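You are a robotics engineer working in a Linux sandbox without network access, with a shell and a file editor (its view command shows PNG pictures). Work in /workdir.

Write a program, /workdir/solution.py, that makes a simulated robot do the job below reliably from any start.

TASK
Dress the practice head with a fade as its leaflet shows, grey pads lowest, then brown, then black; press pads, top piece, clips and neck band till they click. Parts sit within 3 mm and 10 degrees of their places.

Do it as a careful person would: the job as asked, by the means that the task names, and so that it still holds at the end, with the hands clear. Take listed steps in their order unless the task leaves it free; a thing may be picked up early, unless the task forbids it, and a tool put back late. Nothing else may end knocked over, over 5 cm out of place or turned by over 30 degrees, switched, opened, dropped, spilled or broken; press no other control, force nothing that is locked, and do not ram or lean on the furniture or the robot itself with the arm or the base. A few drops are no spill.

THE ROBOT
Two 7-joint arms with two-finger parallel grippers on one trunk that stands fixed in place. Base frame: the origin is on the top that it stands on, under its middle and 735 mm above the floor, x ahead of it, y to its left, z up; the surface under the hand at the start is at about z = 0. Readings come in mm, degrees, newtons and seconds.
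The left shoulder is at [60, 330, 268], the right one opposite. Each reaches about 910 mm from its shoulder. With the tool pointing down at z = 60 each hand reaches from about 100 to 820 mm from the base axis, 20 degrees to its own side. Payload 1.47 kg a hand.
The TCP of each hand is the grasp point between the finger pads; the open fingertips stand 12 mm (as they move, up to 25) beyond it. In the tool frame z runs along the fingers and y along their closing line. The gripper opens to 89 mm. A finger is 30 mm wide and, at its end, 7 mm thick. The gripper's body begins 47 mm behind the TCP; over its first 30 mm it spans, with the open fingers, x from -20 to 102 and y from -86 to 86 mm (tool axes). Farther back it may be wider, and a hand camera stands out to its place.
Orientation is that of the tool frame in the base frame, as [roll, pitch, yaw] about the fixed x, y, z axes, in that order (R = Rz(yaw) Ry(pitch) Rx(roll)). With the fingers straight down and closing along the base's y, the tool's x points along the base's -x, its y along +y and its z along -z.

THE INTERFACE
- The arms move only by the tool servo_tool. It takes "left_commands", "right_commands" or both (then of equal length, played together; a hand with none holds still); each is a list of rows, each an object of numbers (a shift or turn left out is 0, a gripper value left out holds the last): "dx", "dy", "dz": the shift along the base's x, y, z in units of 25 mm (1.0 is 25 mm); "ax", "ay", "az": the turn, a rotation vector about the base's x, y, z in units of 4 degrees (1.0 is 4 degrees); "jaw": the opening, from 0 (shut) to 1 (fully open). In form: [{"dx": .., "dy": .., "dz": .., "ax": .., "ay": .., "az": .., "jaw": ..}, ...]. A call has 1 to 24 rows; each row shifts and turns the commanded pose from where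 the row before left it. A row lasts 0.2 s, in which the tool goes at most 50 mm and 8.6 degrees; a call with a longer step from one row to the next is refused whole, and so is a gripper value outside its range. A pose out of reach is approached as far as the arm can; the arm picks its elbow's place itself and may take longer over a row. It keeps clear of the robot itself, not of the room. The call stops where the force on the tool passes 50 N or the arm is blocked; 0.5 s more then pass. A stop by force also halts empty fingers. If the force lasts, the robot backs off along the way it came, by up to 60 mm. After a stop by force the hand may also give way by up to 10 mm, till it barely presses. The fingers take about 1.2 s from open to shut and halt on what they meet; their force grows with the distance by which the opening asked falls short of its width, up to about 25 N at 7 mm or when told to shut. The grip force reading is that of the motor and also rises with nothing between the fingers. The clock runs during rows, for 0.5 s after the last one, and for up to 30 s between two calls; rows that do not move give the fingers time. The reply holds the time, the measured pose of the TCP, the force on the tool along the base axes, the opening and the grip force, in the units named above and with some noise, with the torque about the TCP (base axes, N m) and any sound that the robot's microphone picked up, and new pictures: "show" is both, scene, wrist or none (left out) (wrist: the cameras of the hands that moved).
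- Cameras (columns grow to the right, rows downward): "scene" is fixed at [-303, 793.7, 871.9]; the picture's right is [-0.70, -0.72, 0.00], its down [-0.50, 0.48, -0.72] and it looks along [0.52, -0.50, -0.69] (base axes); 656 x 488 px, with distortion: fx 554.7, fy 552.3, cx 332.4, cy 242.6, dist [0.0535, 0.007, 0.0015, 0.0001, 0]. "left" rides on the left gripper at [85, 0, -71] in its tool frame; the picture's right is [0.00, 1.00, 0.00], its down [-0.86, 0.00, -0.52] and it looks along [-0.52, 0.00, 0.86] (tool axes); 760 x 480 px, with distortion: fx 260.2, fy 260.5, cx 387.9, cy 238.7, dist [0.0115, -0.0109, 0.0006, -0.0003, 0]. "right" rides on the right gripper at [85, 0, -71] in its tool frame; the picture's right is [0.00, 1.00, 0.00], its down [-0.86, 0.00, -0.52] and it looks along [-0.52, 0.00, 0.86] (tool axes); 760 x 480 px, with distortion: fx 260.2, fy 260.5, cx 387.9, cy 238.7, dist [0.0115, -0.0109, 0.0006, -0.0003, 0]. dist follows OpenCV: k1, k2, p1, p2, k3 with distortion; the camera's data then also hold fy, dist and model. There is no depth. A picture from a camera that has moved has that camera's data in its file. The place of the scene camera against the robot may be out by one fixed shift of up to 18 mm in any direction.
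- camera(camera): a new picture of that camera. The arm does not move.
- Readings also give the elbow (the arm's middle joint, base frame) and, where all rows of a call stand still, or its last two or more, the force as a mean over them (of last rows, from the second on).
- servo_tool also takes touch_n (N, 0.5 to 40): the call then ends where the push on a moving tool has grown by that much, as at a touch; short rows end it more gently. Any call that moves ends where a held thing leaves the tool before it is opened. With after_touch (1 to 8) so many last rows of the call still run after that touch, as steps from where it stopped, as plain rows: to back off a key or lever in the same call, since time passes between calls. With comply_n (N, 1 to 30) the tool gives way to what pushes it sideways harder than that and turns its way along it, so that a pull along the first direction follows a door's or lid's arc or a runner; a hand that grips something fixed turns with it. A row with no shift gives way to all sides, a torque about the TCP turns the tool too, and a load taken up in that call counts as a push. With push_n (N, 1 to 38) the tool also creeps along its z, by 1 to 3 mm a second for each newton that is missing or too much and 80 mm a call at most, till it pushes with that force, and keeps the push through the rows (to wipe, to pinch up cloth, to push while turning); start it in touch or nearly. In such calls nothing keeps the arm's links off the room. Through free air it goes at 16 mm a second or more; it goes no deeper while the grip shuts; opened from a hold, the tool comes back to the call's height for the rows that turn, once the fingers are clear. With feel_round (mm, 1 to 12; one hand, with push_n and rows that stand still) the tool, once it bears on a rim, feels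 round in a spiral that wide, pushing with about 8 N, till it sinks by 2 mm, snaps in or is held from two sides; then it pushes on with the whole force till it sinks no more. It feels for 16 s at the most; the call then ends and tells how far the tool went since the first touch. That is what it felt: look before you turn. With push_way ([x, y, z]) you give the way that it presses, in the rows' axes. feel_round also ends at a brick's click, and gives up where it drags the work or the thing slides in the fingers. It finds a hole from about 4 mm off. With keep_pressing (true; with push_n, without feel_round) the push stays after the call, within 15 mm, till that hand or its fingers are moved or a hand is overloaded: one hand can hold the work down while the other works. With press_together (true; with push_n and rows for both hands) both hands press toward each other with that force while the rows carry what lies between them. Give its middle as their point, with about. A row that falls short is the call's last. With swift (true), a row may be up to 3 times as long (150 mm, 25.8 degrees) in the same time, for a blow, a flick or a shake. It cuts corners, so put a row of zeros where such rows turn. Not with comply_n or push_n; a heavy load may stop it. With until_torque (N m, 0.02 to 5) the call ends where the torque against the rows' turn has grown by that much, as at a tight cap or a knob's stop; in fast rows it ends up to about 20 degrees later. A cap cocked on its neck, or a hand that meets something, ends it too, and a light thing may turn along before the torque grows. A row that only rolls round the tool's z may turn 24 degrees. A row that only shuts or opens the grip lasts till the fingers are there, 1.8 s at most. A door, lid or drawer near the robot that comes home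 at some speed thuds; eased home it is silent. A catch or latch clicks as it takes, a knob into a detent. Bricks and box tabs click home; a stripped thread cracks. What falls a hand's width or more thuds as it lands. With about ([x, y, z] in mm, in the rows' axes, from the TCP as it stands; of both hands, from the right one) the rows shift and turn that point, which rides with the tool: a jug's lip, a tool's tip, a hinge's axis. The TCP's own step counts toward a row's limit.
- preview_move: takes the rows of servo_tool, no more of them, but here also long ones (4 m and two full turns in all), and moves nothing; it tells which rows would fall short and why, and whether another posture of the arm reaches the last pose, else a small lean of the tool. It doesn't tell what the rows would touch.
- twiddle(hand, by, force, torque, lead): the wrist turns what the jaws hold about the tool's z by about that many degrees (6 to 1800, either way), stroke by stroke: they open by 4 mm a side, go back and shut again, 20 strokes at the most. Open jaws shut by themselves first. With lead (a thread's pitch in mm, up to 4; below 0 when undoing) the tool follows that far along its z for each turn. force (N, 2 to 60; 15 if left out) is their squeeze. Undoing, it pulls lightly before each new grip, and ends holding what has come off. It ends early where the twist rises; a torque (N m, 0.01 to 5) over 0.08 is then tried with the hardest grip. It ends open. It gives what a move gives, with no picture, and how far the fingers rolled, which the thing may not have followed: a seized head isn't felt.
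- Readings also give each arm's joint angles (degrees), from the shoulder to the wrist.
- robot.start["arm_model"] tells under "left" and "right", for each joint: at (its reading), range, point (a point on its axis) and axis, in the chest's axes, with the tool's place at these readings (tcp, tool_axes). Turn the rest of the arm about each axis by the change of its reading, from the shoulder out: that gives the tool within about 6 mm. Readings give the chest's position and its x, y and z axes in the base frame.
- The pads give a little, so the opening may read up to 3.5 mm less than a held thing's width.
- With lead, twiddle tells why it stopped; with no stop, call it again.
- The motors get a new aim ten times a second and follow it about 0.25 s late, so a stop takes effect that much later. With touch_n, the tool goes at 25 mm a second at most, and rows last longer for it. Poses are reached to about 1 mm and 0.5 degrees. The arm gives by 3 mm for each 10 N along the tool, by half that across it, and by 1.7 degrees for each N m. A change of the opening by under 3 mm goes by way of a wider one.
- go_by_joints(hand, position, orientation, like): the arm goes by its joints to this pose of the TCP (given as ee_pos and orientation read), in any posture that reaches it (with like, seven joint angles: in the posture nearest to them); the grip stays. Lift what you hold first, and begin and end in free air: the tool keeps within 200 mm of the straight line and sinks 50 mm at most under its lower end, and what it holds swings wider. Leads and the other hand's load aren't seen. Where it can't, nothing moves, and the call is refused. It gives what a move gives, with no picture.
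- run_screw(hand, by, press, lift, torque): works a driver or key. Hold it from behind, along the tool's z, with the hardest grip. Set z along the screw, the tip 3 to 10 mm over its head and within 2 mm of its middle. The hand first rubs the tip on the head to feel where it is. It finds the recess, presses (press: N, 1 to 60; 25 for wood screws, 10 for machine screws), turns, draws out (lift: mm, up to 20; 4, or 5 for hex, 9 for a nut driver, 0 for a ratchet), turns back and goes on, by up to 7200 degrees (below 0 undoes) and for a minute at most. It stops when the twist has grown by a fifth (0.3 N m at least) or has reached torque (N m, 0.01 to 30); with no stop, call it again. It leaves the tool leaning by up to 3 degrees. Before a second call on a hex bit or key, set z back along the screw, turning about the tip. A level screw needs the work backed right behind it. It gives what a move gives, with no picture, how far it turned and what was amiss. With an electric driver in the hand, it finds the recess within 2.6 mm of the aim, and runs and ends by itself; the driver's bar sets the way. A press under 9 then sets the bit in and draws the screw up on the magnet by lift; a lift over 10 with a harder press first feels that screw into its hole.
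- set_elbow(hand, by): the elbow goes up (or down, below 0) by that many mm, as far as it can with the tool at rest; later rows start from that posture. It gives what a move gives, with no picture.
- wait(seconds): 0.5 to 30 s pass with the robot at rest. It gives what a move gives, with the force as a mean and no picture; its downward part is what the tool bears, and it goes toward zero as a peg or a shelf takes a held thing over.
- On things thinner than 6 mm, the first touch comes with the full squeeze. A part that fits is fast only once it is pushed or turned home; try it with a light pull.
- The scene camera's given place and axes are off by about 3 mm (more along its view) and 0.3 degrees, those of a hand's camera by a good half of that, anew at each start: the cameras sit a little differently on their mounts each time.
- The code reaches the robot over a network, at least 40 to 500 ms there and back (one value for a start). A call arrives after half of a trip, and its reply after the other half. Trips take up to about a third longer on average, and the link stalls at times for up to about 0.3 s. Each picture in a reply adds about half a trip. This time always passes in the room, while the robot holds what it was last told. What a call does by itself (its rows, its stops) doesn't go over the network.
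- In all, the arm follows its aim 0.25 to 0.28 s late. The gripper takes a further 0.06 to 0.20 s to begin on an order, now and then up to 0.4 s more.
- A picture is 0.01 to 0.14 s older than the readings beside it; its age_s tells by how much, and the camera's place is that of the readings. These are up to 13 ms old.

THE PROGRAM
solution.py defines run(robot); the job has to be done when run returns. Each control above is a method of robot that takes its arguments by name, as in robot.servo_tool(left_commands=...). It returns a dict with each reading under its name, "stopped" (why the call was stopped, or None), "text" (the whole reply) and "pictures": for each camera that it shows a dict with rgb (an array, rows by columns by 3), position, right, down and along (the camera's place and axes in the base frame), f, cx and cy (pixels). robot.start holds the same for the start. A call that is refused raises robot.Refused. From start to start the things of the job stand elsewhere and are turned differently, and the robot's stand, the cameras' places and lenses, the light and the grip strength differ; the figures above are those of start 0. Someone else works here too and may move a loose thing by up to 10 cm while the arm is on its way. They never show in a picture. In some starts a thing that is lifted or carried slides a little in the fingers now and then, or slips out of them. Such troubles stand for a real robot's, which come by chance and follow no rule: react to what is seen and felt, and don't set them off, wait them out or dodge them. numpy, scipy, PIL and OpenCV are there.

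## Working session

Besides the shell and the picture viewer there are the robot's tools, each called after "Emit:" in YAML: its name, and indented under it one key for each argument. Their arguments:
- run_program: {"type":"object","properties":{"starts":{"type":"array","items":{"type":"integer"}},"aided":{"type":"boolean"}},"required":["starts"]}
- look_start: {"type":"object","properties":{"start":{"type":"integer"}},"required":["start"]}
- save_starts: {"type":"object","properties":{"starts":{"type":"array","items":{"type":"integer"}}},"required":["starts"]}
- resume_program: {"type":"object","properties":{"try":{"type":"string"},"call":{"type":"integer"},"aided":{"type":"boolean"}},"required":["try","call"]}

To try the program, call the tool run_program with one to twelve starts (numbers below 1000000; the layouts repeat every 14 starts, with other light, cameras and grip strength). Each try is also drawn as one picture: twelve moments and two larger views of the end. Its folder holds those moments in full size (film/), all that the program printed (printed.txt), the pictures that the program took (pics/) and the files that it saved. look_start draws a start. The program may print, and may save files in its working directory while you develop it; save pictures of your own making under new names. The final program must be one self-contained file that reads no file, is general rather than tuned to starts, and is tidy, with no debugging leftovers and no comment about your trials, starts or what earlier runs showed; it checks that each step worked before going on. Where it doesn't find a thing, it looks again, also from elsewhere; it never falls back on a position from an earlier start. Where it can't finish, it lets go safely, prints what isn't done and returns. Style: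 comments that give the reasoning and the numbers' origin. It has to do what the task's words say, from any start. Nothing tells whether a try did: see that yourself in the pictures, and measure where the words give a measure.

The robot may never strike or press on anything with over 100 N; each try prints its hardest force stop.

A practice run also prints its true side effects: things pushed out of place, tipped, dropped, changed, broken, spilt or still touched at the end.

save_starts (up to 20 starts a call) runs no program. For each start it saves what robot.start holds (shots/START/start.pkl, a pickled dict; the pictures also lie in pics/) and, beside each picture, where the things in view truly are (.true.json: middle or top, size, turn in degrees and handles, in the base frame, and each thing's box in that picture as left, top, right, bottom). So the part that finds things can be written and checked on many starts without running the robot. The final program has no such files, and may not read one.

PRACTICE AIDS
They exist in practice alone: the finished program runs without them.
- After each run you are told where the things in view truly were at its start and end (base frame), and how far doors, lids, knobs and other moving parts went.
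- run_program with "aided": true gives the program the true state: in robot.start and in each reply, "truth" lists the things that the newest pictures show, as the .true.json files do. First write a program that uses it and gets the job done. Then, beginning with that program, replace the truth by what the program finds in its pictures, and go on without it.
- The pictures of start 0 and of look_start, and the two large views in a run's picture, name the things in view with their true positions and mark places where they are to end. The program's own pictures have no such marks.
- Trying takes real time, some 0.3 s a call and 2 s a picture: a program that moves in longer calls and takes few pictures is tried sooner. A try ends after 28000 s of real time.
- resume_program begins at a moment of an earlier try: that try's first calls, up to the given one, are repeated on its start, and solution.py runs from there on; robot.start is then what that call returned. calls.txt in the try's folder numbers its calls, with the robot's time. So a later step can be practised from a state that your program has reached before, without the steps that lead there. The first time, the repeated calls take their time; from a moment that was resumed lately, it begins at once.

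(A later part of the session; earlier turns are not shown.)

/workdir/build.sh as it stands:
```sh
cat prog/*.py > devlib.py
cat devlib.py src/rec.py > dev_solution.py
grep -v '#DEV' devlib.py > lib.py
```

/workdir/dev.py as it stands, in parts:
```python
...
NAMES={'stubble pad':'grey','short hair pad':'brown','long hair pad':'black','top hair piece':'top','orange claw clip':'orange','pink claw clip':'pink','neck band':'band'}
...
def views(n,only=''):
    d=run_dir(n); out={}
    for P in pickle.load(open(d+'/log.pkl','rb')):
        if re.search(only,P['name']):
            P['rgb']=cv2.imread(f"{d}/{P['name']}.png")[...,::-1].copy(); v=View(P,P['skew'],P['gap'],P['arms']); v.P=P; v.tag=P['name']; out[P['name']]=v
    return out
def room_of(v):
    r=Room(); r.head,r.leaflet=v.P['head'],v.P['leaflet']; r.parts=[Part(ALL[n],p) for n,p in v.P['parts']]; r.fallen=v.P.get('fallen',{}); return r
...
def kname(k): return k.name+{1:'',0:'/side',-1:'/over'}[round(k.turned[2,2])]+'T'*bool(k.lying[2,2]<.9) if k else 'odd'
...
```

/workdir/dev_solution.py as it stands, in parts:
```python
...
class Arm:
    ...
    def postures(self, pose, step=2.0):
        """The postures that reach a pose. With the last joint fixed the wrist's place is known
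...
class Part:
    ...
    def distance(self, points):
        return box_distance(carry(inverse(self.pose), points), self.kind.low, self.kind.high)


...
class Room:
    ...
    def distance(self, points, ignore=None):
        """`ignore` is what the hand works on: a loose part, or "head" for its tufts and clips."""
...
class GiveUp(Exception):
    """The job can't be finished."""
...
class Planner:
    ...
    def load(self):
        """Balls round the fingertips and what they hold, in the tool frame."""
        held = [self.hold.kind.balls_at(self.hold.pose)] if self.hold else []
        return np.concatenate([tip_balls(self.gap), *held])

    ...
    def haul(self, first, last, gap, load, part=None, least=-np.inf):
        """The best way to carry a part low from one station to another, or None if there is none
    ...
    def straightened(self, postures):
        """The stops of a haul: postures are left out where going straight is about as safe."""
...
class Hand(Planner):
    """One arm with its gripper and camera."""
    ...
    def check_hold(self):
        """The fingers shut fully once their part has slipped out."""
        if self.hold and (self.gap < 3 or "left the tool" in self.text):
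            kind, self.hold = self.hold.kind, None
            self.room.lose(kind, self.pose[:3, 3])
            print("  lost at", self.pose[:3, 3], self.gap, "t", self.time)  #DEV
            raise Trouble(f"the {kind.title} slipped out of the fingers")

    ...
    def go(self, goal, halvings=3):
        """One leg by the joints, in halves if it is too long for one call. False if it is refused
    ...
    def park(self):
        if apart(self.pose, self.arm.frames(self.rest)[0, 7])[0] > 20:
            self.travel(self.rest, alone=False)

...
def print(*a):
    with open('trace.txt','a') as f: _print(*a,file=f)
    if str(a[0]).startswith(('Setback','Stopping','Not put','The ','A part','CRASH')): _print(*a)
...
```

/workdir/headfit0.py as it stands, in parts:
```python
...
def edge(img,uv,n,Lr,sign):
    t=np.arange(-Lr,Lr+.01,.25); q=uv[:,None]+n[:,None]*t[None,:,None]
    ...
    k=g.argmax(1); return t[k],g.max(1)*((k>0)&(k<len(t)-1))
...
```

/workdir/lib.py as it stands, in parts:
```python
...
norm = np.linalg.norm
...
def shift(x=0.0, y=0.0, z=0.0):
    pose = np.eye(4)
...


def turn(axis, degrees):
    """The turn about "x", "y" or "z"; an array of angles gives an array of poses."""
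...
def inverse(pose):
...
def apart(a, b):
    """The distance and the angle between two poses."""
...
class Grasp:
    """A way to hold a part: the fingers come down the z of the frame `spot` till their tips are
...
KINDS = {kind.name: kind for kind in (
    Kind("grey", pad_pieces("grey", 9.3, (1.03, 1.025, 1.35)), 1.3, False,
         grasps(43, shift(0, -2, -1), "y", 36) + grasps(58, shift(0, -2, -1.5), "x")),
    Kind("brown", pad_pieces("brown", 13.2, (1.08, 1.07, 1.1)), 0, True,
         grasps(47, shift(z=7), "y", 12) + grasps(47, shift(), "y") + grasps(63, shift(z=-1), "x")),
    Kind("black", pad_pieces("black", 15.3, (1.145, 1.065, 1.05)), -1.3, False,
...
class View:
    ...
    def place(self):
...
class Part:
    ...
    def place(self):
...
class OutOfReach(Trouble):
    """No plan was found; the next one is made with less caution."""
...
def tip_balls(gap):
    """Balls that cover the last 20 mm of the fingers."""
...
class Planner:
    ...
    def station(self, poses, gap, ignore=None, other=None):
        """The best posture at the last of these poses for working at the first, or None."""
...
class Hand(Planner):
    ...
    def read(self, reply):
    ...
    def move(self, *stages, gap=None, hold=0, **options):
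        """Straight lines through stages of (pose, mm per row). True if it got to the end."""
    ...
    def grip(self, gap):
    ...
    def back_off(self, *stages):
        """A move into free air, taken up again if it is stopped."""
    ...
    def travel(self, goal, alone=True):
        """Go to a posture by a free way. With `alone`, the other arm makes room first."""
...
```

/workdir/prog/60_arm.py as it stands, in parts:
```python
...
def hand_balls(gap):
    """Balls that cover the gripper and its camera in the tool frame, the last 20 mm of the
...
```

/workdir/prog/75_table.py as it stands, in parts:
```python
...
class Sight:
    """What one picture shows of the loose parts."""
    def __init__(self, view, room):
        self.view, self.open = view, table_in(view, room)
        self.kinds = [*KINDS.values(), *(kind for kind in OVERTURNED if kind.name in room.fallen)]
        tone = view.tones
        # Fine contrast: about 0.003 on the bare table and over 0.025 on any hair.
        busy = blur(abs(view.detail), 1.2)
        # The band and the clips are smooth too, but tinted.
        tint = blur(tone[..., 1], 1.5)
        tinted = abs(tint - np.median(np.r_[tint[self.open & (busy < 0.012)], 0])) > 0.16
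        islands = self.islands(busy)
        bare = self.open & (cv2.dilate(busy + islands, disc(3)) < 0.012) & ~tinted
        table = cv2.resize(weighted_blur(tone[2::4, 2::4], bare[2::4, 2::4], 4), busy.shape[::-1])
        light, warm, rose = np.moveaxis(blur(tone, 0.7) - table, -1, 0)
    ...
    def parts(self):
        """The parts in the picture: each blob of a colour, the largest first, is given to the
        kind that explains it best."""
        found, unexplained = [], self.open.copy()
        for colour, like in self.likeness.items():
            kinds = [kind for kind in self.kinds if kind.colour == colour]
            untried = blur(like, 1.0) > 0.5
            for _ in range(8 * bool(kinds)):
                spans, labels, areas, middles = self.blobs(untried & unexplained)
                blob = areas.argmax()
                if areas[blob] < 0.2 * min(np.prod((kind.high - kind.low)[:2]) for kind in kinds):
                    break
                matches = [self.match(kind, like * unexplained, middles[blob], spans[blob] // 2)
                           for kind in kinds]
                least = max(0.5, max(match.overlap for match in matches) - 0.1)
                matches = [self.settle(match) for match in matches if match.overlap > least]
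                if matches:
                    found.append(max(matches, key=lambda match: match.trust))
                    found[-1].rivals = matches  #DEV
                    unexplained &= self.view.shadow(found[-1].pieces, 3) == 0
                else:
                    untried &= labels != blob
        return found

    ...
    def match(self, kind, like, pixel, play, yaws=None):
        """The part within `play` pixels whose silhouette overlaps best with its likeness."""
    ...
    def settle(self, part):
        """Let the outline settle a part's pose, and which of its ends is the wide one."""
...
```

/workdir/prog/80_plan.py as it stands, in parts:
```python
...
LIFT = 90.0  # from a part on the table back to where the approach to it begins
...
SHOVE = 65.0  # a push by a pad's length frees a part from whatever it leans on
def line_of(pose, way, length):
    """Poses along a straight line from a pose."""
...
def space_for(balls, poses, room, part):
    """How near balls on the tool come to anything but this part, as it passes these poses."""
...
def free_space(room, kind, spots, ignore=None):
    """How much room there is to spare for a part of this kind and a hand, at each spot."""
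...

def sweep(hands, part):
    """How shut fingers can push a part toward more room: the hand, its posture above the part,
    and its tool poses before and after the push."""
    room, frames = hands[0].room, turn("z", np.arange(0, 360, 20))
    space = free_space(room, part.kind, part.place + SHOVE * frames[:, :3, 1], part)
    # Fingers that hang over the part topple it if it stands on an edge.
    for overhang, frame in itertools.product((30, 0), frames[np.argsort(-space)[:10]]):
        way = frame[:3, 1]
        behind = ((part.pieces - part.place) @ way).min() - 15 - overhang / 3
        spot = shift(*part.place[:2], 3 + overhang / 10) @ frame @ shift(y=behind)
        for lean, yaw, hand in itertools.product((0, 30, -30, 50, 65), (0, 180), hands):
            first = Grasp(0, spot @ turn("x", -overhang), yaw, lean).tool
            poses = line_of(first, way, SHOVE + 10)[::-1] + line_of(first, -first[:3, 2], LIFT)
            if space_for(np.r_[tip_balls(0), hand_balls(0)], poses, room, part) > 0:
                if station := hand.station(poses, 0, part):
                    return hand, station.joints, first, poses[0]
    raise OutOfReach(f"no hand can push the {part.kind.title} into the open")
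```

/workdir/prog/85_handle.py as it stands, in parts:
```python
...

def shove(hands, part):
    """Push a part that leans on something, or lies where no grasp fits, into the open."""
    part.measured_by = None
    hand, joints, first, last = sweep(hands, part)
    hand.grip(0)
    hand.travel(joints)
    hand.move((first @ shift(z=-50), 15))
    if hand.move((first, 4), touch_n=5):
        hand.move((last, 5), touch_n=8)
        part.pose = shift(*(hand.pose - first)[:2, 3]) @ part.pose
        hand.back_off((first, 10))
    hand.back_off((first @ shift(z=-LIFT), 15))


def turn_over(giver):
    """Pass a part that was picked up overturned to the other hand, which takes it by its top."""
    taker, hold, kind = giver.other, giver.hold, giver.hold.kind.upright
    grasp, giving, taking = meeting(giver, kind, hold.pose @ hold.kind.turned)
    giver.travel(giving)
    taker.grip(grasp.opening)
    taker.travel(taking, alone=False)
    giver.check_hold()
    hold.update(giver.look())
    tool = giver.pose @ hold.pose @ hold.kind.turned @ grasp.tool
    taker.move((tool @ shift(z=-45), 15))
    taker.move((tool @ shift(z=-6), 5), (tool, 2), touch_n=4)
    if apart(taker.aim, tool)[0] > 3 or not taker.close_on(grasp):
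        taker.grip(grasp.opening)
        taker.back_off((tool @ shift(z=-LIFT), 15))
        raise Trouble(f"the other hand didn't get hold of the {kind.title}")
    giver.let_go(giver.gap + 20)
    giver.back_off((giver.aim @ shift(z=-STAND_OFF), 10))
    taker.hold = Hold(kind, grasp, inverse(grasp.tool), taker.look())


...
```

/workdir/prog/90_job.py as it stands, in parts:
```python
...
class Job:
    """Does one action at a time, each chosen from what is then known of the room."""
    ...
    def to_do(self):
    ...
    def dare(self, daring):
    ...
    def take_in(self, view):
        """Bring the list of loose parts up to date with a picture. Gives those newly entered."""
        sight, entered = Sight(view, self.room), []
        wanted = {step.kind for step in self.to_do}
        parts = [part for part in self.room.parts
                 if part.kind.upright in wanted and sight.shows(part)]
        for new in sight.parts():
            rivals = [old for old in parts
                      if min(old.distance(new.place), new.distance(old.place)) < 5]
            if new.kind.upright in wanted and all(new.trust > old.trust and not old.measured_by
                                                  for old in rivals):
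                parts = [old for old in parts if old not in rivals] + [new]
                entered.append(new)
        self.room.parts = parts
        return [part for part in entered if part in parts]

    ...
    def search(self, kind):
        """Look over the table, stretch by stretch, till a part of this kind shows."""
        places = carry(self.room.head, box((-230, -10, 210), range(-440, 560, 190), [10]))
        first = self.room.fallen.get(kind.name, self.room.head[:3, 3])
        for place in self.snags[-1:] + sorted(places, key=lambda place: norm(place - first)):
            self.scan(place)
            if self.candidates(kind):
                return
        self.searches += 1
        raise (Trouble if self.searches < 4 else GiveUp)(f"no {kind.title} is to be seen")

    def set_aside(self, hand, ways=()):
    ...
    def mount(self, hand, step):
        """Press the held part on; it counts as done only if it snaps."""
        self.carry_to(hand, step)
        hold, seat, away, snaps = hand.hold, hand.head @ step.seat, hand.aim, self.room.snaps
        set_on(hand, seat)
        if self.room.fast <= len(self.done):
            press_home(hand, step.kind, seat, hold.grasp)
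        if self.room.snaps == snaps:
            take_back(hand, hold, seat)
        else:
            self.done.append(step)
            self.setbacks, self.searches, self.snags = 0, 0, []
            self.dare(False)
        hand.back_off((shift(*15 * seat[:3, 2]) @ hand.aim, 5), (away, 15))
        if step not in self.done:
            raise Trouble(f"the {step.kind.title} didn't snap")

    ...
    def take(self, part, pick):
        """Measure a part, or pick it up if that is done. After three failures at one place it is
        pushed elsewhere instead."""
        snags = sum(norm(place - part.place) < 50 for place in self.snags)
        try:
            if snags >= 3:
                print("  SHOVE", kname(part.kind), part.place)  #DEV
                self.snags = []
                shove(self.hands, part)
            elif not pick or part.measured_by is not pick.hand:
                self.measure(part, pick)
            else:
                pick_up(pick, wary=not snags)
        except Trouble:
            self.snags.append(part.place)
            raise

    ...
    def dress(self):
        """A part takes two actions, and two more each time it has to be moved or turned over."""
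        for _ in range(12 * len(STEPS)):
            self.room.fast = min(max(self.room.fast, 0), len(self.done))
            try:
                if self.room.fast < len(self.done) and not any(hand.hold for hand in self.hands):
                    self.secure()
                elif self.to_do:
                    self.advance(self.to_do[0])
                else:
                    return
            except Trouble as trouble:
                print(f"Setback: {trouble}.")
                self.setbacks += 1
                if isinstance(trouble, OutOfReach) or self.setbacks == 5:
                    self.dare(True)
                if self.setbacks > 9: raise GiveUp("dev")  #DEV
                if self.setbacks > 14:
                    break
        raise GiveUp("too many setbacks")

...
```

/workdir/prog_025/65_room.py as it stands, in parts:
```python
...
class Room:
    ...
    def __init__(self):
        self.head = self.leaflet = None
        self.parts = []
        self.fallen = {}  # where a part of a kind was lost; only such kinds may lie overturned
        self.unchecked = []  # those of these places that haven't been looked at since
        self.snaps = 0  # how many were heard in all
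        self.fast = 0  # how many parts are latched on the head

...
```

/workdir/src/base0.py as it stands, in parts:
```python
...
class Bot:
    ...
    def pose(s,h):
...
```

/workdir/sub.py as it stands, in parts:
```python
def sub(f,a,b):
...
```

View /workdir/v/a.jpg

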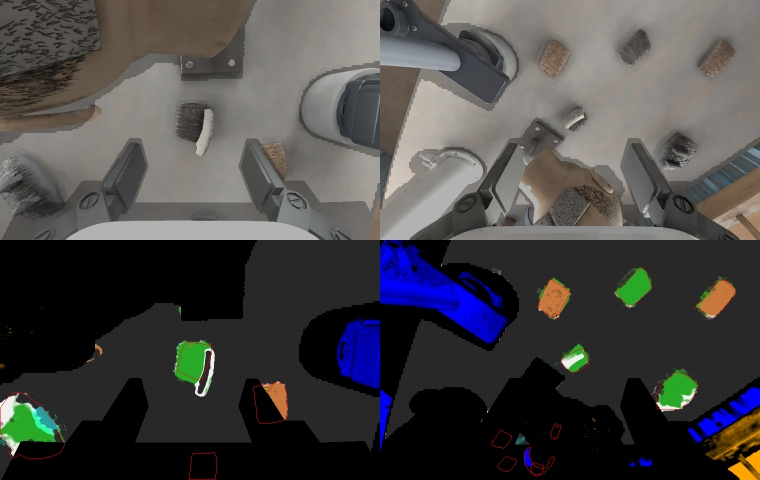

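```bash
cd /workdir && cp -r prog prog_026 && cat sub.py && cat > /tmp/e1.py <<'EOF'
import sys; sys.path.insert(0,'/workdir')
from sub import sub
s=open('prog/80_plan.py').read()
i=s.index('def sweep(')
s=s[:i]+'''def sweep(hands, part):
    """How shut fingers can push a part toward more room: the hand, its posture above the part, its
    tool poses before, amid and after the push, and the head room that it has over these."""
    room, frames = hands[0].room, turn("z", np.arange(0, 360, 20))
    space = free_space(room, part.kind, part.place + SHOVE * frames[:, :3, 1], part)
    for rise, frame in itertools.product((60, 0), frames[np.argsort(-space)[:10]]):
        way, corners = frame[:3, 1], part.pieces - part.place
        # Where there is room, the fingers begin clear of the part however it may be turned, and
        # hang over it, so that it topples if it stands on an edge.
        reach = (corners @ -way).max()
        behind, overhang = (norm(corners, axis=-1).max() + 20, 20) if rise else (reach + 15, 0)
        spot = shift(*part.place[:2], 3 + overhang / 10) @ frame @ turn("x", -overhang)
        for lean, yaw, hand in itertools.product((0, 30, -30, 50, 65), (0, 180), hands):
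            stroke = [shift(*way * along) @ Grasp(0, spot, yaw, lean).tool
                      for along in (-behind, 0, SHOVE - reach - 7)]
            poses = stroke[:0:-1] + line_of(stroke[0], -stroke[0][:3, 2], LIFT)
            passed = [*poses, *(shift(z=rise) @ stroke)]
            if space_for(np.r_[tip_balls(0), hand_balls(0)], passed, room, part) > 0:
                if station := hand.station(poses, 0, part):
                    return hand, station.joints, stroke, rise
    raise OutOfReach(f"no hand can push the {part.kind.title} into the open")
'''
open('prog/80_plan.py','w').write(s)
s=open('prog/85_handle.py').read()
i=s.index('def shove('); j=s.index('def turn_over(')
s=s[:i]+'''def shove(hands, part):
    """Push a part that lies oddly, or where no grasp fits, into the open. The fingers feel for its
    top and push 10 mm under that, so that it leaves behind whatever it lies on."""
    def lower_to(pose, height):
        """Gives the height over the pose at which the fingers are just clear."""
        hand.back_off((shift(z=rise - (hand.aim - pose)[2, 3]) @ hand.aim, 15),
                      (shift(z=rise) @ pose, 15))
        free = hand.move((shift(z=height) @ pose, 2.5), touch_n=3)
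        return height if free else (hand.pose - pose)[2, 3] + 3

    part.measured_by = None
    hand, joints, (first, middle, last), rise = sweep(hands, part)
    hand.grip(0)
    hand.travel(joints)
    away, up = hand.aim, np.eye(4)
    if rise:
        top = lower_to(middle, 0)
        up = shift(z=lower_to(first, max(top - 13, 0)))
        print("  top", top, "height", up[2, 3])  #DEV
    elif not hand.move((first @ shift(z=-50), 15), (first, 4), touch_n=5):
        up = shift(z=3) @ hand.pose @ inverse(first)
    hand.move((up @ first, 3), (up @ last, 5), touch_n=8)
    part.pose = shift(*(hand.pose - first)[:2, 3] * SHOVE / apart(first, last)[0]) @ part.pose
    hand.back_off((up @ first, 10), (away, 15))


'''+s[j:]
open('prog/85_handle.py','w').write(s)
EOF
python /tmp/e1.py; cat prog/35_fit.py prog/40_head.py prog/60_arm.py
```

```text
def sub(f,a,b):
    s=open(f).read(); assert a in s,(f,a); open(f,'w').write(s.replace(a,b,1))


# ---------------------------------------------------------------------------- fitting outlines

def outline(view, pieces, pose, spacing=2.0):
    """Points along the silhouette of a shape that stands at a pose, in the shape's own frame,
    with the outward normals there in the picture."""
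    flat = view.project(carry(pose, pieces))
    origin, far = flat.min((0, 1)) - 3, flat.max((0, 1)) + 3
    zoom = min(4.0, 1500 / (far - origin).max())
    mask = np.zeros(np.ceil((far - origin) * zoom).astype(int)[::-1], np.uint8)
    edges = []
    for index, corners in enumerate(flat):
        hull = cv2.convexHull(corners.astype(np.float32), returnPoints=False).ravel()
        cv2.fillConvexPoly(mask, np.round((corners[hull] - origin) * zoom).astype(np.int32), 1)
        edges.append(np.c_[np.full(len(hull), index), hull, np.roll(hull, -1)])
    piece, a, b = np.concatenate(edges).T
    way = flat[piece, b] - flat[piece, a]
    ends = np.cumsum(norm(way, axis=1))
    marks = np.arange(spacing / 2, ends[-1], spacing)
    edge = np.searchsorted(ends, marks)
    piece, a, b, way = piece[edge], a[edge], b[edge], way[edge]
    length = norm(way, axis=1, keepdims=True)
    share = 1 - (ends[edge] - marks)[:, None] / length
    normals = way[:, ::-1] * [1, -1] / length
    # A piece's edge belongs to the silhouette where no other piece lies just outside it.
    beyond = np.round((flat[piece, a] + share * way - origin) * zoom + 1.8 * normals).astype(int)
    free = mask[beyond[:, 1], beyond[:, 0]] == 0
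    points = pieces[piece, a] * (1 - share) + pieces[piece, b] * share
    return points[free], normals[free]


def profiles(image, pixels, normals, reach):
    """The picture along each normal, from inside to outside, in quarter pixels."""
    steps = np.arange(-reach, reach + 0.01, 0.25)
    return steps, sample(image, pixels[:, None] + normals[:, None] * steps[:, None], np.nan)


def steepest_fall(image, pixels, normals, reach, least):
    """Where along each normal the picture falls most; NaN if by under `least` per pixel."""
    steps, values = profiles(image, pixels, normals, reach)
    fall = -4 * gaussian_filter1d(values, 2, axis=1, order=1, mode="nearest")
    at = np.nan_to_num(fall).argmax(1)
    return np.where((fall.max(1) > least) & (abs(steps[at]) < reach - 0.6), steps[at], np.nan)


def outermost_edge(slope, pixels, normals, reach):
    """Where along each normal the outermost sharp edge lies. Hair is full of edges and the table
    has none; a shadow's border is told apart by being as steep 2 px farther out."""
    steps, values = profiles(slope, pixels, normals, reach + 1.5)
    values = gaussian_filter1d(values, 1.5, axis=1, mode="nearest")
    here = values[:, 1:-8]
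    jump = here - values[:, 9:]
    peak = ((here >= values[:, :-9]) & (here > values[:, 2:-7])
            & (jump > np.maximum(0.03, 0.3 * jump.max(1, keepdims=True))))
    return np.where(peak.any(1), np.where(peak, steps[1:-8], -np.inf).max(1), np.nan)


class Edges:
    """Points of a shape, each with the edge in a picture that it should fall on."""

    def __init__(self, view, pose, points, normals, find):
        pixels = view.project(carry(pose, points))
        offsets = find(pixels, normals) if len(points) else np.zeros(0)
        found = np.isfinite(offsets)
        self.view, self.sought = view, len(points)
        self.points, self.normals = points[found], normals[found]
        self.pixels = (pixels + normals * offsets[:, None])[found]

    def misses(self, pose, camera=None):
        """How many pixels the points lie outside their edges, with the shape at this pose."""
        pixels = self.view.project(carry(pose, self.points), camera)
        return ((pixels - self.pixels) * self.normals).sum(1)


def adjust(misses, values, spread, softness):
    """Robust Gauss-Newton steps. `spread` is how far each value is expected to be from zero;
    misses of more than `softness` pixels count less and less."""
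    spread = np.maximum(spread, 1e-4)
    for _ in range(3):
        now = misses(values)
        slopes = np.array([misses(values + step) - now for step in 0.01 * np.eye(len(values))])
        slopes /= 0.01
        weighed = slopes / (softness ** 2 + now ** 2)
        values = values - np.linalg.solve(weighed @ slopes.T + np.diag(spread ** -2.0),
                                          weighed @ now + values / spread ** 2)
    return values


# ---------------------------------------------------------------------------- finding the head

def spot_head(views):
    """The head's pose to a few mm, or None: the place and heading at which the most studs fall
    on white spots in tan skin."""
    grid = Grid((0, -900), (900, 900), 2.0)
    tops = np.array([carry(frame, [0, 0, 5.0]) for frame in STUD_FRAMES[:9]])
    layers = np.zeros((len(tops),) + grid.shape, np.float32)
    for view in views:
        for layer, top in zip(layers, tops):
            flat = sample(blur(view.rgb, 0.7), view.project(grid.at(top[2])))
            red, blue = flat[..., 0] + 8, flat[..., 2] + 8
            # Opening with a disc wider than a stud (11 mm) leaves the skin round it.
            whiter = cv2.morphologyEx(blue / red, cv2.MORPH_TOPHAT, disc(5))
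            lighter = cv2.morphologyEx(np.log(blue), cv2.MORPH_TOPHAT, disc(5))
            skin = blue / red - whiter < 0.8
            spot = np.clip(whiter / 0.25, 0, 1) * np.clip(lighter / 0.4, 0, 1) * skin
            np.maximum(layer, blur(spot.astype(np.float32), 1.5), out=layer)
    best = (0.5, None)  # a wrong pose can put up to a third of them on spots
    for yaw in range(-180, 180, 3):
        steps = np.round(carry(turn("z", yaw), tops)[:, :2] / grid.step).astype(int)
        votes = sum(np.roll(layer, -step, (0, 1)) for layer, step in zip(layers, steps))
        cell = np.unravel_index(votes.argmax(), grid.shape)
        if votes[cell] / len(tops) > best[0]:
            best = (votes[cell] / len(tops), shift(*grid.xy[cell]) @ turn("z", yaw))
    return best[1]


def measure_head(views, head):
    """Fit the studs' edges in one hand's views from several sides. That gives the head's pose
    and the camera's skew together, and the share of the edges that fit within a pixel."""
    # The head stands level on the table; the camera's spread is that given for the robot.
    spread = np.array([5, 5, 0.4, 0.02, 0.02, 5, 1.7, 1.7, 2.5, 0.2, 0.2, 0.2])
    values = np.zeros(12)
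    for reach in (5, 4, 3, 3):
        pose, edges = head @ nudge(values), []
        for view in views:
            view.pose = view.given @ nudge(values[6:])
            eye = carry(inverse(pose), view.place)
            studs = [carry(frame, STUD) for frame in STUD_FRAMES
                     if frame[:3, 2] @ (eye - frame[:3, 3]) > 0.5 * norm(eye - frame[:3, 3])]
            pale = view.rgb[..., 2] - view.rgb[..., 0]  # white on tan, whatever the shading
            if studs:
                edges.append(Edges(view, pose, *outline(view, np.array(studs), pose),
                                   lambda at, normals: steepest_fall(pale, at, normals, reach, 5)))

        def misses(trial):
            return np.concatenate([e.misses(head @ nudge(trial), e.view.given @ nudge(trial[6:]))
                                   for e in edges])

        values = adjust(misses, values, spread, reach / 5)
    share = (abs(misses(values)) < 1).sum() / sum(e.sought for e in edges)
    return head @ nudge(values), nudge(values[6:]), share


def spot_leaflet(views, head):
    """The pose at which the leaflet's white margin stands out most from what lies round it."""
    grid = Grid(head[:2, 3] - [600, 850], head[:2, 3] + [600, 850], 4.0)
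    depth, half, height = LEAFLET_FACE
    # Pairs of points just inside and outside the rim, as (share of the way up the face, y).
    pairs = [((up, side * (half - 6)), (up, side * (half + 8)))
             for up in (0.2, 0.4, 0.6, 0.8) for side in (-1, 1)]
    pairs += [((inner, y), (outer, y)) for inner, outer in ((0.02, -0.03), (0.98, 1.03))
              for y in np.linspace(10 - half, half - 10, 5)]
    maps = {}
    for view in views:
        white = np.where(view.own_hand(), np.nan, np.log(view.rgb.min(2) + 10))
        for up in {point[0] for pair in pairs for point in pair}:
            maps.setdefault(up, []).append(sample(white, view.project(grid.at(up * height)), np.nan))

    def seen_at(point, yaw):
        step = carry(turn("z", yaw), [point[0] * depth, point[1], 0])[:2] / grid.step
        return np.roll(maps[point[0]], -np.round(step).astype(int), (1, 2))

    ours = carry(inverse(head), grid.at(0))[..., 1] > NEXT_JOB  # that job has a leaflet too
    best = (-np.inf, None)
    for yaw in heading(head) + np.arange(-60, 61, 2):
        votes = ours * sum(np.nansum(np.clip(seen_at(a, yaw) - seen_at(b, yaw), -0.3, 0.6), 0)
                           for a, b in pairs)
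        cell = np.unravel_index(votes.argmax(), grid.shape)
        if votes[cell] > best[0]:
            best = (votes[cell], shift(*grid.xy[cell]) @ turn("z", yaw))
    return best[1]


# ---------------------------------------------------------------------------------- kinematics

# Link lengths, as in robot.start["arm_model"]: shoulder to elbow, elbow to wrist, wrist to TCP.
UPPER_ARM = np.array([52.5, 0, 293.0])
FOREARM = np.array([-77.5, 0, 342.5])
WRIST = np.array([-76.0, 0, 247.0])

# Balls that cover the arm: link, centre in that link's frame, radius. Link 0 is the column.
ARM_BALLS = np.array([
    (0, 0, 0, -268, 66), (0, 0, 0, -225, 52), (0, 0, 0, -185, 52), (0, 0, 0, -145, 52),
    (0, -68, 0, -238, 28), (0, 0, 0, -100, 54), (0, 0, 0, -50, 58), (1, 0, -20, 0, 58),
    (2, 0, 60, 0, 56), (2, 0, 62, 50, 54), (2, 0, 58, 100, 54), (2, 0, 0, 115, 50),
    (2, 0, 0, 165, 48), (3, 0, 0, 215, 48), (3, 15, 10, 260, 52), (3, 52, 20, 293, 56),
    (4, 0, -55, 0, 54), (4, -40, -55, 45, 52), (4, -75, -48, 88, 52), (4, -77, 0, 100, 48),
    (4, -77, 0, 150, 46), (5, 0, 0, -140, 46), (5, 20, 0, -95, 44), (5, 20, 20, -50, 44),
    (5, 0, 35, 0, 44), (6, 0, -35, 0, 48), (6, -40, -20, 0, 52), (6, -76, 0, -10, 44),
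    (6, -76, 0, 35, 44), (6, -76, 0, 75, 44)], float)
BALL_LINK = ARM_BALLS[:, 0].astype(int)


def hand_balls(gap):
    """Balls that cover the gripper and its camera in the tool frame, the last 20 mm of the
    fingers left out: those go where the work is."""
    tip, inner = tip_length(gap), gap / 2
    balls = [(86, 0, -86, 24), (55, 0, -105, 16), (-40, 0, -100, 26)]
    for side in (-1, 1):
        balls += [(0, 14 * side, -135, 38), (3, 20 * side, -100, 36), (5, 26 * side, -70, 29),
                  (0, (inner + 30) * side, tip - 77, 16), (0, (inner + 17) * side, tip - 56, 17),
                  (0, (inner + 2) * side, tip - 36, 17)]
    return np.array(balls, float)


def wrap(degrees):
    return (degrees + 180) % 360 - 180


class Arm:
    """One arm's geometry. The left arm is the right one's mirror image, so its odd joints read
    the other way round; joint angles are kept here with the right arm's signs."""

    def __init__(self, start, hand):
        model = start["arm_model"][hand]
        odd = np.sign(model["axis"][0][2])
        self.sign = np.array([odd, 1, odd, 1, odd, 1, odd])
        self.base = shift(*np.add(start["chest position"], model["point"][0]))
        self.low, self.high = np.array(model["range"]).T
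        self.cover = np.c_[ARM_BALLS[:, 1:4] * [1, odd, 1], np.ones(len(ARM_BALLS))]

    def frames(self, joints):
        """The frames of the column, the six links and the tool, for each row of joint angles."""
        q = np.atleast_2d(joints).T
        steps = (turn("z", q[0]), turn("y", q[1]), turn("z", q[2]),
                 shift(*UPPER_ARM) @ turn("y", q[3]), shift(*FOREARM) @ turn("z", q[4]),
                 turn("y", q[5]), shift(*WRIST) @ turn("z", q[6] + 180))
        first = np.broadcast_to(self.base, steps[0].shape)
        return np.stack(list(itertools.accumulate(steps, np.matmul, initial=first)), 1)

    def balls(self, joints, on_tool):
        """Centres and radii of the arm's balls, followed by those given in the tool frame."""
        frames = self.frames(joints)
        arm = (frames[:, BALL_LINK, :3] @ self.cover[..., None])[..., 0]
        hand = on_tool[:, :3] @ frames[:, 7, :3, :3].transpose(0, 2, 1) + frames[:, 7, None, :3, 3]
        return np.concatenate([arm, hand], 1), np.r_[ARM_BALLS[:, 4], on_tool[:, 3]]

    def slack(self, joints):
        """How far the tightest joint is from its end."""
        return np.minimum(joints - self.low, self.high - joints).min(-1)

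    def postures(self, pose, step=2.0):
        """The postures that reach a pose. With the last joint fixed the wrist's place is known
        and the other six follow in closed form, so that joint is swept."""
        q7 = np.repeat(np.arange(-172.0, 173, step), 2)
        link6 = pose @ turn("z", -q7 - 180) @ shift(*-WRIST)
        reach = link6[:, :3, 3] - self.base[:3, 3]
        upper, fore = norm(UPPER_ARM), norm(FOREARM)
        with np.errstate(invalid="ignore"):
            bend = np.arccos(((reach ** 2).sum(1) - upper ** 2 - fore ** 2) / (2 * upper * fore))
            q4 = np.degrees(bend + np.arcsin(UPPER_ARM[0] / upper) - np.arcsin(FOREARM[0] / fore))
            in4 = FOREARM + turn("y", -q4)[:, :3, :3] @ UPPER_ARM
            in6 = np.einsum("nij,ni->nj", link6[:, :3, :3], reach)
            spread = np.arccos(in4[:, 2] / np.hypot(in6[:, 0], in6[:, 2]))
        q6 = np.degrees(np.arctan2(-in6[:, 0], in6[:, 2]) + spread * np.resize([1, -1], len(q7)))
        in5 = np.einsum("nij,nj->ni", turn("y", q6)[:, :3, :3], in6)
        q5 = np.degrees(np.arctan2(0, in4[:, 0]) - np.arctan2(in5[:, 1], in5[:, 0]))
        link3 = link6 @ turn("y", -q6) @ turn("z", -q5) @ turn("y", -q4)
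        q1 = np.degrees(np.arctan2(link3[:, 1, 2], link3[:, 0, 2]))
        q2 = np.degrees(np.arccos(np.clip(link3[:, 2, 2], -1, 1)))
        q3 = np.degrees(np.arctan2(link3[:, 2, 1], -link3[:, 2, 0]))
        joints = wrap(np.r_[np.c_[q1, q2, q3, q4, q5, q6, q7],
                            np.c_[q1 + 180, -q2, q3 + 180, q4, q5, q6, q7]])
        return joints[self.slack(joints) > 3]

    def follow(self, joints, poses):
        """The postures that the arm passes when the tool goes through these nearby poses with
        the least joint motion, for several first postures at once. NaN: it can't follow."""
        joints, passed = np.atleast_2d(joints).copy(), []
        for pose in poses:
            for _ in range(3):
                frames = self.frames(joints)
                tool = frames[:, 7]
                axes = np.stack([frames[:, j + 1, :3, 2 - j % 2] for j in range(7)], 1)
                levers = tool[:, None, :3, 3] - frames[:, 1:, :3, 3]
                jacobian = np.concatenate([np.cross(axes, levers) / 300, axes], -1)
                twist = np.cross(tool[:, :3, :3], pose[:3, :3], axis=-2).sum(-1) / 2
                error = np.c_[(pose[:3, 3] - tool[:, :3, 3]) / 300, twist]
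                gram = jacobian.transpose(0, 2, 1) @ jacobian + 1e-4 * np.eye(6)
                joints += np.degrees(jacobian @ np.linalg.solve(gram, error[..., None]))[..., 0]
            passed.append(np.where(norm(error, axis=1, keepdims=True) < 0.002, joints, np.nan))
        return np.stack(passed, 1)
```

```bash
cd /workdir && cat > /tmp/e2.py <<'EOF'
import sys; sys.path.insert(0,'/workdir')
from sub import sub
sub('prog/65_room.py','''        self.snaps = 0 ''','''        self.missed = set()  # the kinds for which the whole table was searched in vain
        self.snaps = 0 ''')
sub('prog/75_table.py','''        tone = view.tones
        # Fine''','''        # What was sought in vain may stand on an edge, so that its silhouette hardly fits.
        self.least = {kind: 0.2 if kind in room.missed else 0.5 for kind in self.kinds}
        tone = view.tones
        # Fine''')
sub('prog/75_table.py','''                least = max(0.5, max(match.overlap for match in matches) - 0.1)
                matches = [self.settle(match) for match in matches if match.overlap > least]
''','''                best = max(match.overlap for match in matches)
                matches = [self.settle(match) for match in matches
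                           if match.overlap > max(self.least[match.kind], best - 0.1)]
''')
sub('prog/90_job.py','''        self.searches += 1
''','''        self.searches += 1
        self.room.missed.add(kind)
''')
EOF
python /tmp/e2.py; sh build.sh; cat > t_vague.py <<'EOF'
from dev import *
import sys
run,rx,name=sys.argv[1:4]
for v in views(run,rx).values():
    r=room_of(v); r.missed={KINDS[name]}; S=Sight(v,r)
    T=[(t['centre'],t.get('tilt')) for t in v.P['truth'] if NAMES.get(t['name'])==name and t['centre'][2]<100]
    print(v.tag,[(kname(p.kind),p.place[:2].round().tolist(),round(p.overlap,2),round(p.trust,2)) for p in S.parts() if p.kind.name==name],T)
EOF
python t_vague.py 26.25 '^2[89]|^3' grey
```

```text
280_measure [('grey', [559.0, 78.0], 0.47, np.float64(0.41))] [([204.0, 23.0, 41.0], 86)]
288_scan [] [([204.0, 23.0, 41.0], 86)]
291_scan [('grey', [206.0, 4.0], 0.33, np.float64(0.29))] [([204.0, 23.0, 41.0], 86)]
294_scan [] [([204.0, 23.0, 41.0], 86)]
301_scan [] [([204.0, 23.0, 41.0], 86)]
307_scan [('grey', [546.0, 86.0], 0.3, np.float64(0.12))] [([204.0, 23.0, 41.0], 86)]
313_scan [('grey', [213.0, -14.0], 0.66, np.float64(0.43))] [([204.0, 23.0, 41.0], 86)]
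317_scan [('grey', [225.0, 11.0], 0.59, np.float64(0.63))] [([204.0, 23.0, 41.0], 86)]
321_scan [] [([204.0, 23.0, 41.0], 86)]
328_scan [('grey', [280.0, -536.0], 0.42, np.float64(0.04))] [([204.0, 23.0, 41.0], 86)]
331_scan [] [([204.0, 23.0, 41.0], 86)]
334_scan [] [([204.0, 23.0, 41.0], 86)]
340_scan [] [([204.0, 23.0, 41.0], 86)]
343_scan [] [([204.0, 23.0, 41.0], 86)]
347_scan [] [([204.0, 23.0, 41.0], 86)]
351_scan [] [([204.0, 23.0, 41.0], 86)]
355_scan [] [([204.0, 23.0, 41.0], 86)]
359_scan [] [([204.0, 23.0, 41.0], 86)]
365_scan [('grey', [214.0, 30.0], 0.33, np.float64(0.3))] [([204.0, 23.0, 41.0], 86)]
369_scan [('grey', [201.0, 27.0], 0.3, np.float64(0.27))] [([204.0, 23.0, 41.0], 86)]
374_scan [] [([204.0, 23.0, 41.0], 86)]
382_scan [] [([204.0, 23.0, 41.0], 86)]
386_scan [] [([204.0, 23.0, 41.0], 86)]
392_scan [('grey', [194.0, -6.0], 0.34, np.float64(0.24))] [([204.0, 23.0, 41.0], 86)]
397_scan [] [([204.0, 23.0, 41.0], 86)]
```

```bash
cd /workdir && cat > /tmp/e3.py <<'EOF'
import sys; sys.path.insert(0,'/workdir')
from sub import sub
sub('prog/90_job.py','''            rivals = [old for old in parts
                      if min(old.distance(new.place), new.distance(old.place)) < 5]
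''','''            # Of two parts at one place one is mistaken, unless one has fallen on the other.
            rivals = [old for old in parts
                      if min(old.distance(new.place), new.distance(old.place)) < 5
                      and not self.room.missed & ({old.kind.upright} ^ {new.kind.upright})]
''')
sub('prog/90_job.py','''            if snags >= 3:''','''            if snags >= (1 if part.kind in self.room.missed else 3):''')
sub('prog/90_job.py','''self.searches < 4''','''self.searches < 6''')
sub('prog/90_job.py','''            self.setbacks, self.searches, self.snags = 0, 0, []
''','''            self.setbacks, self.searches, self.snags, self.room.missed = 0, 0, [], set()
''')
sub('prog/90_job.py','''                if self.setbacks > 9: raise GiveUp("dev")  #DEV
                if self.setbacks > 14:''','''                if self.setbacks > 12: raise GiveUp("dev")  #DEV
                if self.setbacks > 20:''')
EOF
python /tmp/e3.py; sh build.sh; cat > src/drop3.py <<'EOF'

RNG=np.random.default_rng(); DROPPED=set()
def drop(hand,where):
    DROPPED.add(len(hand.robot.job.done))
    print('The test drops the',hand.hold.kind.title,where,'at',hand.pose[:3,3].round(),'tilt %.0f'%np.degrees(np.arccos((hand.pose@hand.hold.pose)[2,2])),'call',hand.robot.n)
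    hand.grip(hand.gap+6); hand.grip(0); hand.check_hold()
def due(hand,p): return hand.hold and len(hand.robot.job.done) not in DROPPED and RNG.random()<p
_bring=Hand.bring
def bring(self,station):
    if due(self,PWAY):
        self.other.park(); haul=self.haul(self.here,station,self.gap,self.load())
        if haul:
            P=haul.postures[:RNG.integers(1,len(haul.postures))]
            all(self.go(stop) for stop in self.straightened(P)); drop(self,'on the way')
    _bring(self,station)
Hand.bring=bring
_move=Hand.move
def move(self,*stages,**kw):
    if sys._getframe(1).f_code.co_name=='set_on' and len(stages)==2 and stages[1][1]==15 and due(self,PHEAD):
        a,b=stages[0][0],stages[1][0]; _move(self,(shift(*(b-a)[:3,3]*RNG.uniform(0,2.2))@a,15)); drop(self,'over the head')
    return _move(self,*stages,**kw)
Hand.move=move
_dress=Job.dress
def dress(self):
    while True:
        try: return _dress(self)
        except GiveUp as e:
            step=self.to_do[0]; print('The test SKIPS',step.kind.title,e); self.done.append(step); self.room.fast+=1
            self.setbacks,self.searches,self.snags,self.room.missed=0,0,[],set(); self.dare(False)
Job.dress=dress
EOF
(cat dev_solution.py src/drop3.py; echo "PWAY,PHEAD=0.0,0.8") | sed 's/self.searches < 6/self.searches < 2/' > solution.py; python -c "import solution"
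```

```text
(no output)
```

Emit:
run_program:
  starts: [29]
  aided: true

```text
start 29: the program ran to its end; ended at 2761 s after 1444 calls; force stops 0; side effects: head clip pink on the floor; picture: runs/027_start29/film.png
truly, at the start (base frame, mm): stubble pad middle [77.0, 528.0, 7.0], turned -11.0 degrees; stubble pad middle [28.0, 636.0, 7.0], turned -161.0 degrees; stubble pad middle [402.0, 238.0, 7.0], turned -172.0 degrees; short hair pad middle [413.0, 845.0, 10.0], turned 95.0 degrees; short hair pad middle [254.0, 595.0, 10.0], turned 118.0 degrees; short hair pad middle [319.0, 323.0, 10.0], turned 17.0 degrees; long hair pad middle [256.0, 833.0, 11.0], turned -66.0 degrees; long hair pad middle [342.0, 700.0, 11.0], turned -124.0 degrees; long hair pad middle [292.0, 137.0, 11.0], turned -99.0 degrees; top hair piece middle [472.0, 556.0, 24.0], turned -81.0 degrees; orange claw clip middle [428.0, 314.0, 15.0], turned 116.0 degrees; pink claw clip middle [408.0, 163.0, 15.0], turned 35.0 degrees; neck band middle [132.0, 158.0, 28.0], turned 147.0 degrees; practice head leaflet middle [581.0, 112.0, 133.0], turned -93.0 degrees; clipper motor middle [340.0, -177.0, 9.0], turned -98.0 degrees; hanging loop middle [255.0, -186.0, 5.0], turned -90.0 degrees
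truly, at the end (base frame, mm): stubble pad middle [204.0, 396.0, 14.0], turned 13.0 degrees; stubble pad middle [305.0, 445.0, 194.0], turned -90.0 degrees; stubble pad middle [311.0, 495.0, 178.0], turned -106.0 degrees; short hair pad middle [159.0, 376.0, 10.0], turned -71.0 degrees; short hair pad middle [347.0, 502.0, 203.0], turned 74.0 degrees; short hair pad middle [340.0, 445.0, 221.0], turned -90.0 degrees; long hair pad middle [392.0, 497.0, 213.0], turned -105.0 degrees; long hair pad middle [392.0, 394.0, 213.0], turned -75.0 degrees; long hair pad middle [637.0, 767.0, 12.0], turned 124.0 degrees; top hair piece middle [450.0, 445.0, 192.0], turned -90.0 degrees; orange claw clip middle [457.0, 465.0, 227.0], turned -90.0 degrees; neck band middle [265.0, 445.0, 117.0], turned 90.0 degrees
ad.
Setback: no hand can get at the brown pad.
Setback: no hand can push the brown pad into the open.
The test SKIPS brown pad dev
The test drops the black pad over the head at [401. 534. 268.] tilt 34 call 625
Setback: the black pad slipped out of the fingers.
The test drops the black pad over the head at [389. 446. 289.] tilt 5 call 675
Setback: the black pad slipped out of the fingers.
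Setback: the black pad didn't show clearly where it was expected.
Setback: the black pad didn't show clearly where it was expected.
Setback: the black pad didn't show clearly where it was expected.
Setback: the black pad didn't show clearly where it was expected.
Setback: the black pad didn't show clearly where it was expected.
Setback: the black pad didn't show clearly where it was expected.
Setback: the fingers didn't get hold of the black pad.
Setback: the black pad didn't show clearly where it was expected.
Setback: the black pad didn't show clearly where it was expected.
Setback: the black pad didn't show clearly where it was expected.
Setback: the black pad didn't show clearly where it was expected.
Setback: the black pad didn't show clearly where it was expected.
The test SKIPS black pad dev
Setback: the black pad didn't show clearly where it was expected.
Setback: the black pad didn't show clearly where it was expected.
Setback: the black pad didn't show clearly where it was expected.
Setback: the black pad didn't show clearly where it was expected.
Setback: the black pad didn't show clearly where it was expected.
Setback: the black pad didn't show clearly where it was expected.
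Setback: the black pad didn't show clearly where it was expected.
The test drops the black pad over the head at [400. 366. 255.] tilt 34 call 878
Setback: the black pad slipped out of the fingers.
Setback: the black pad is no longer where it was.
The test drops the pink clip over the head at [502. 426. 279.] tilt 41 call 1066
Setback: the pink clip slipped out of the fingers.
Setback: no pink clip is to be seen.
The test SKIPS pink clip no pink clip is to be seen
Setback: the fingers didn't get hold of the neck band.
Setback: the neck band didn't show clearly where it was expected.
The test drops the neck band over the head at [239. 446. 183.] tilt 22 call 1279
Setback: the neck band slipped out of the fingers.
Setback: the neck band slipped out of the fingers.
Setback: the neck band touched something above the table.
Setback: the neck band slipped out of the fingers.
The head is dressed.
```

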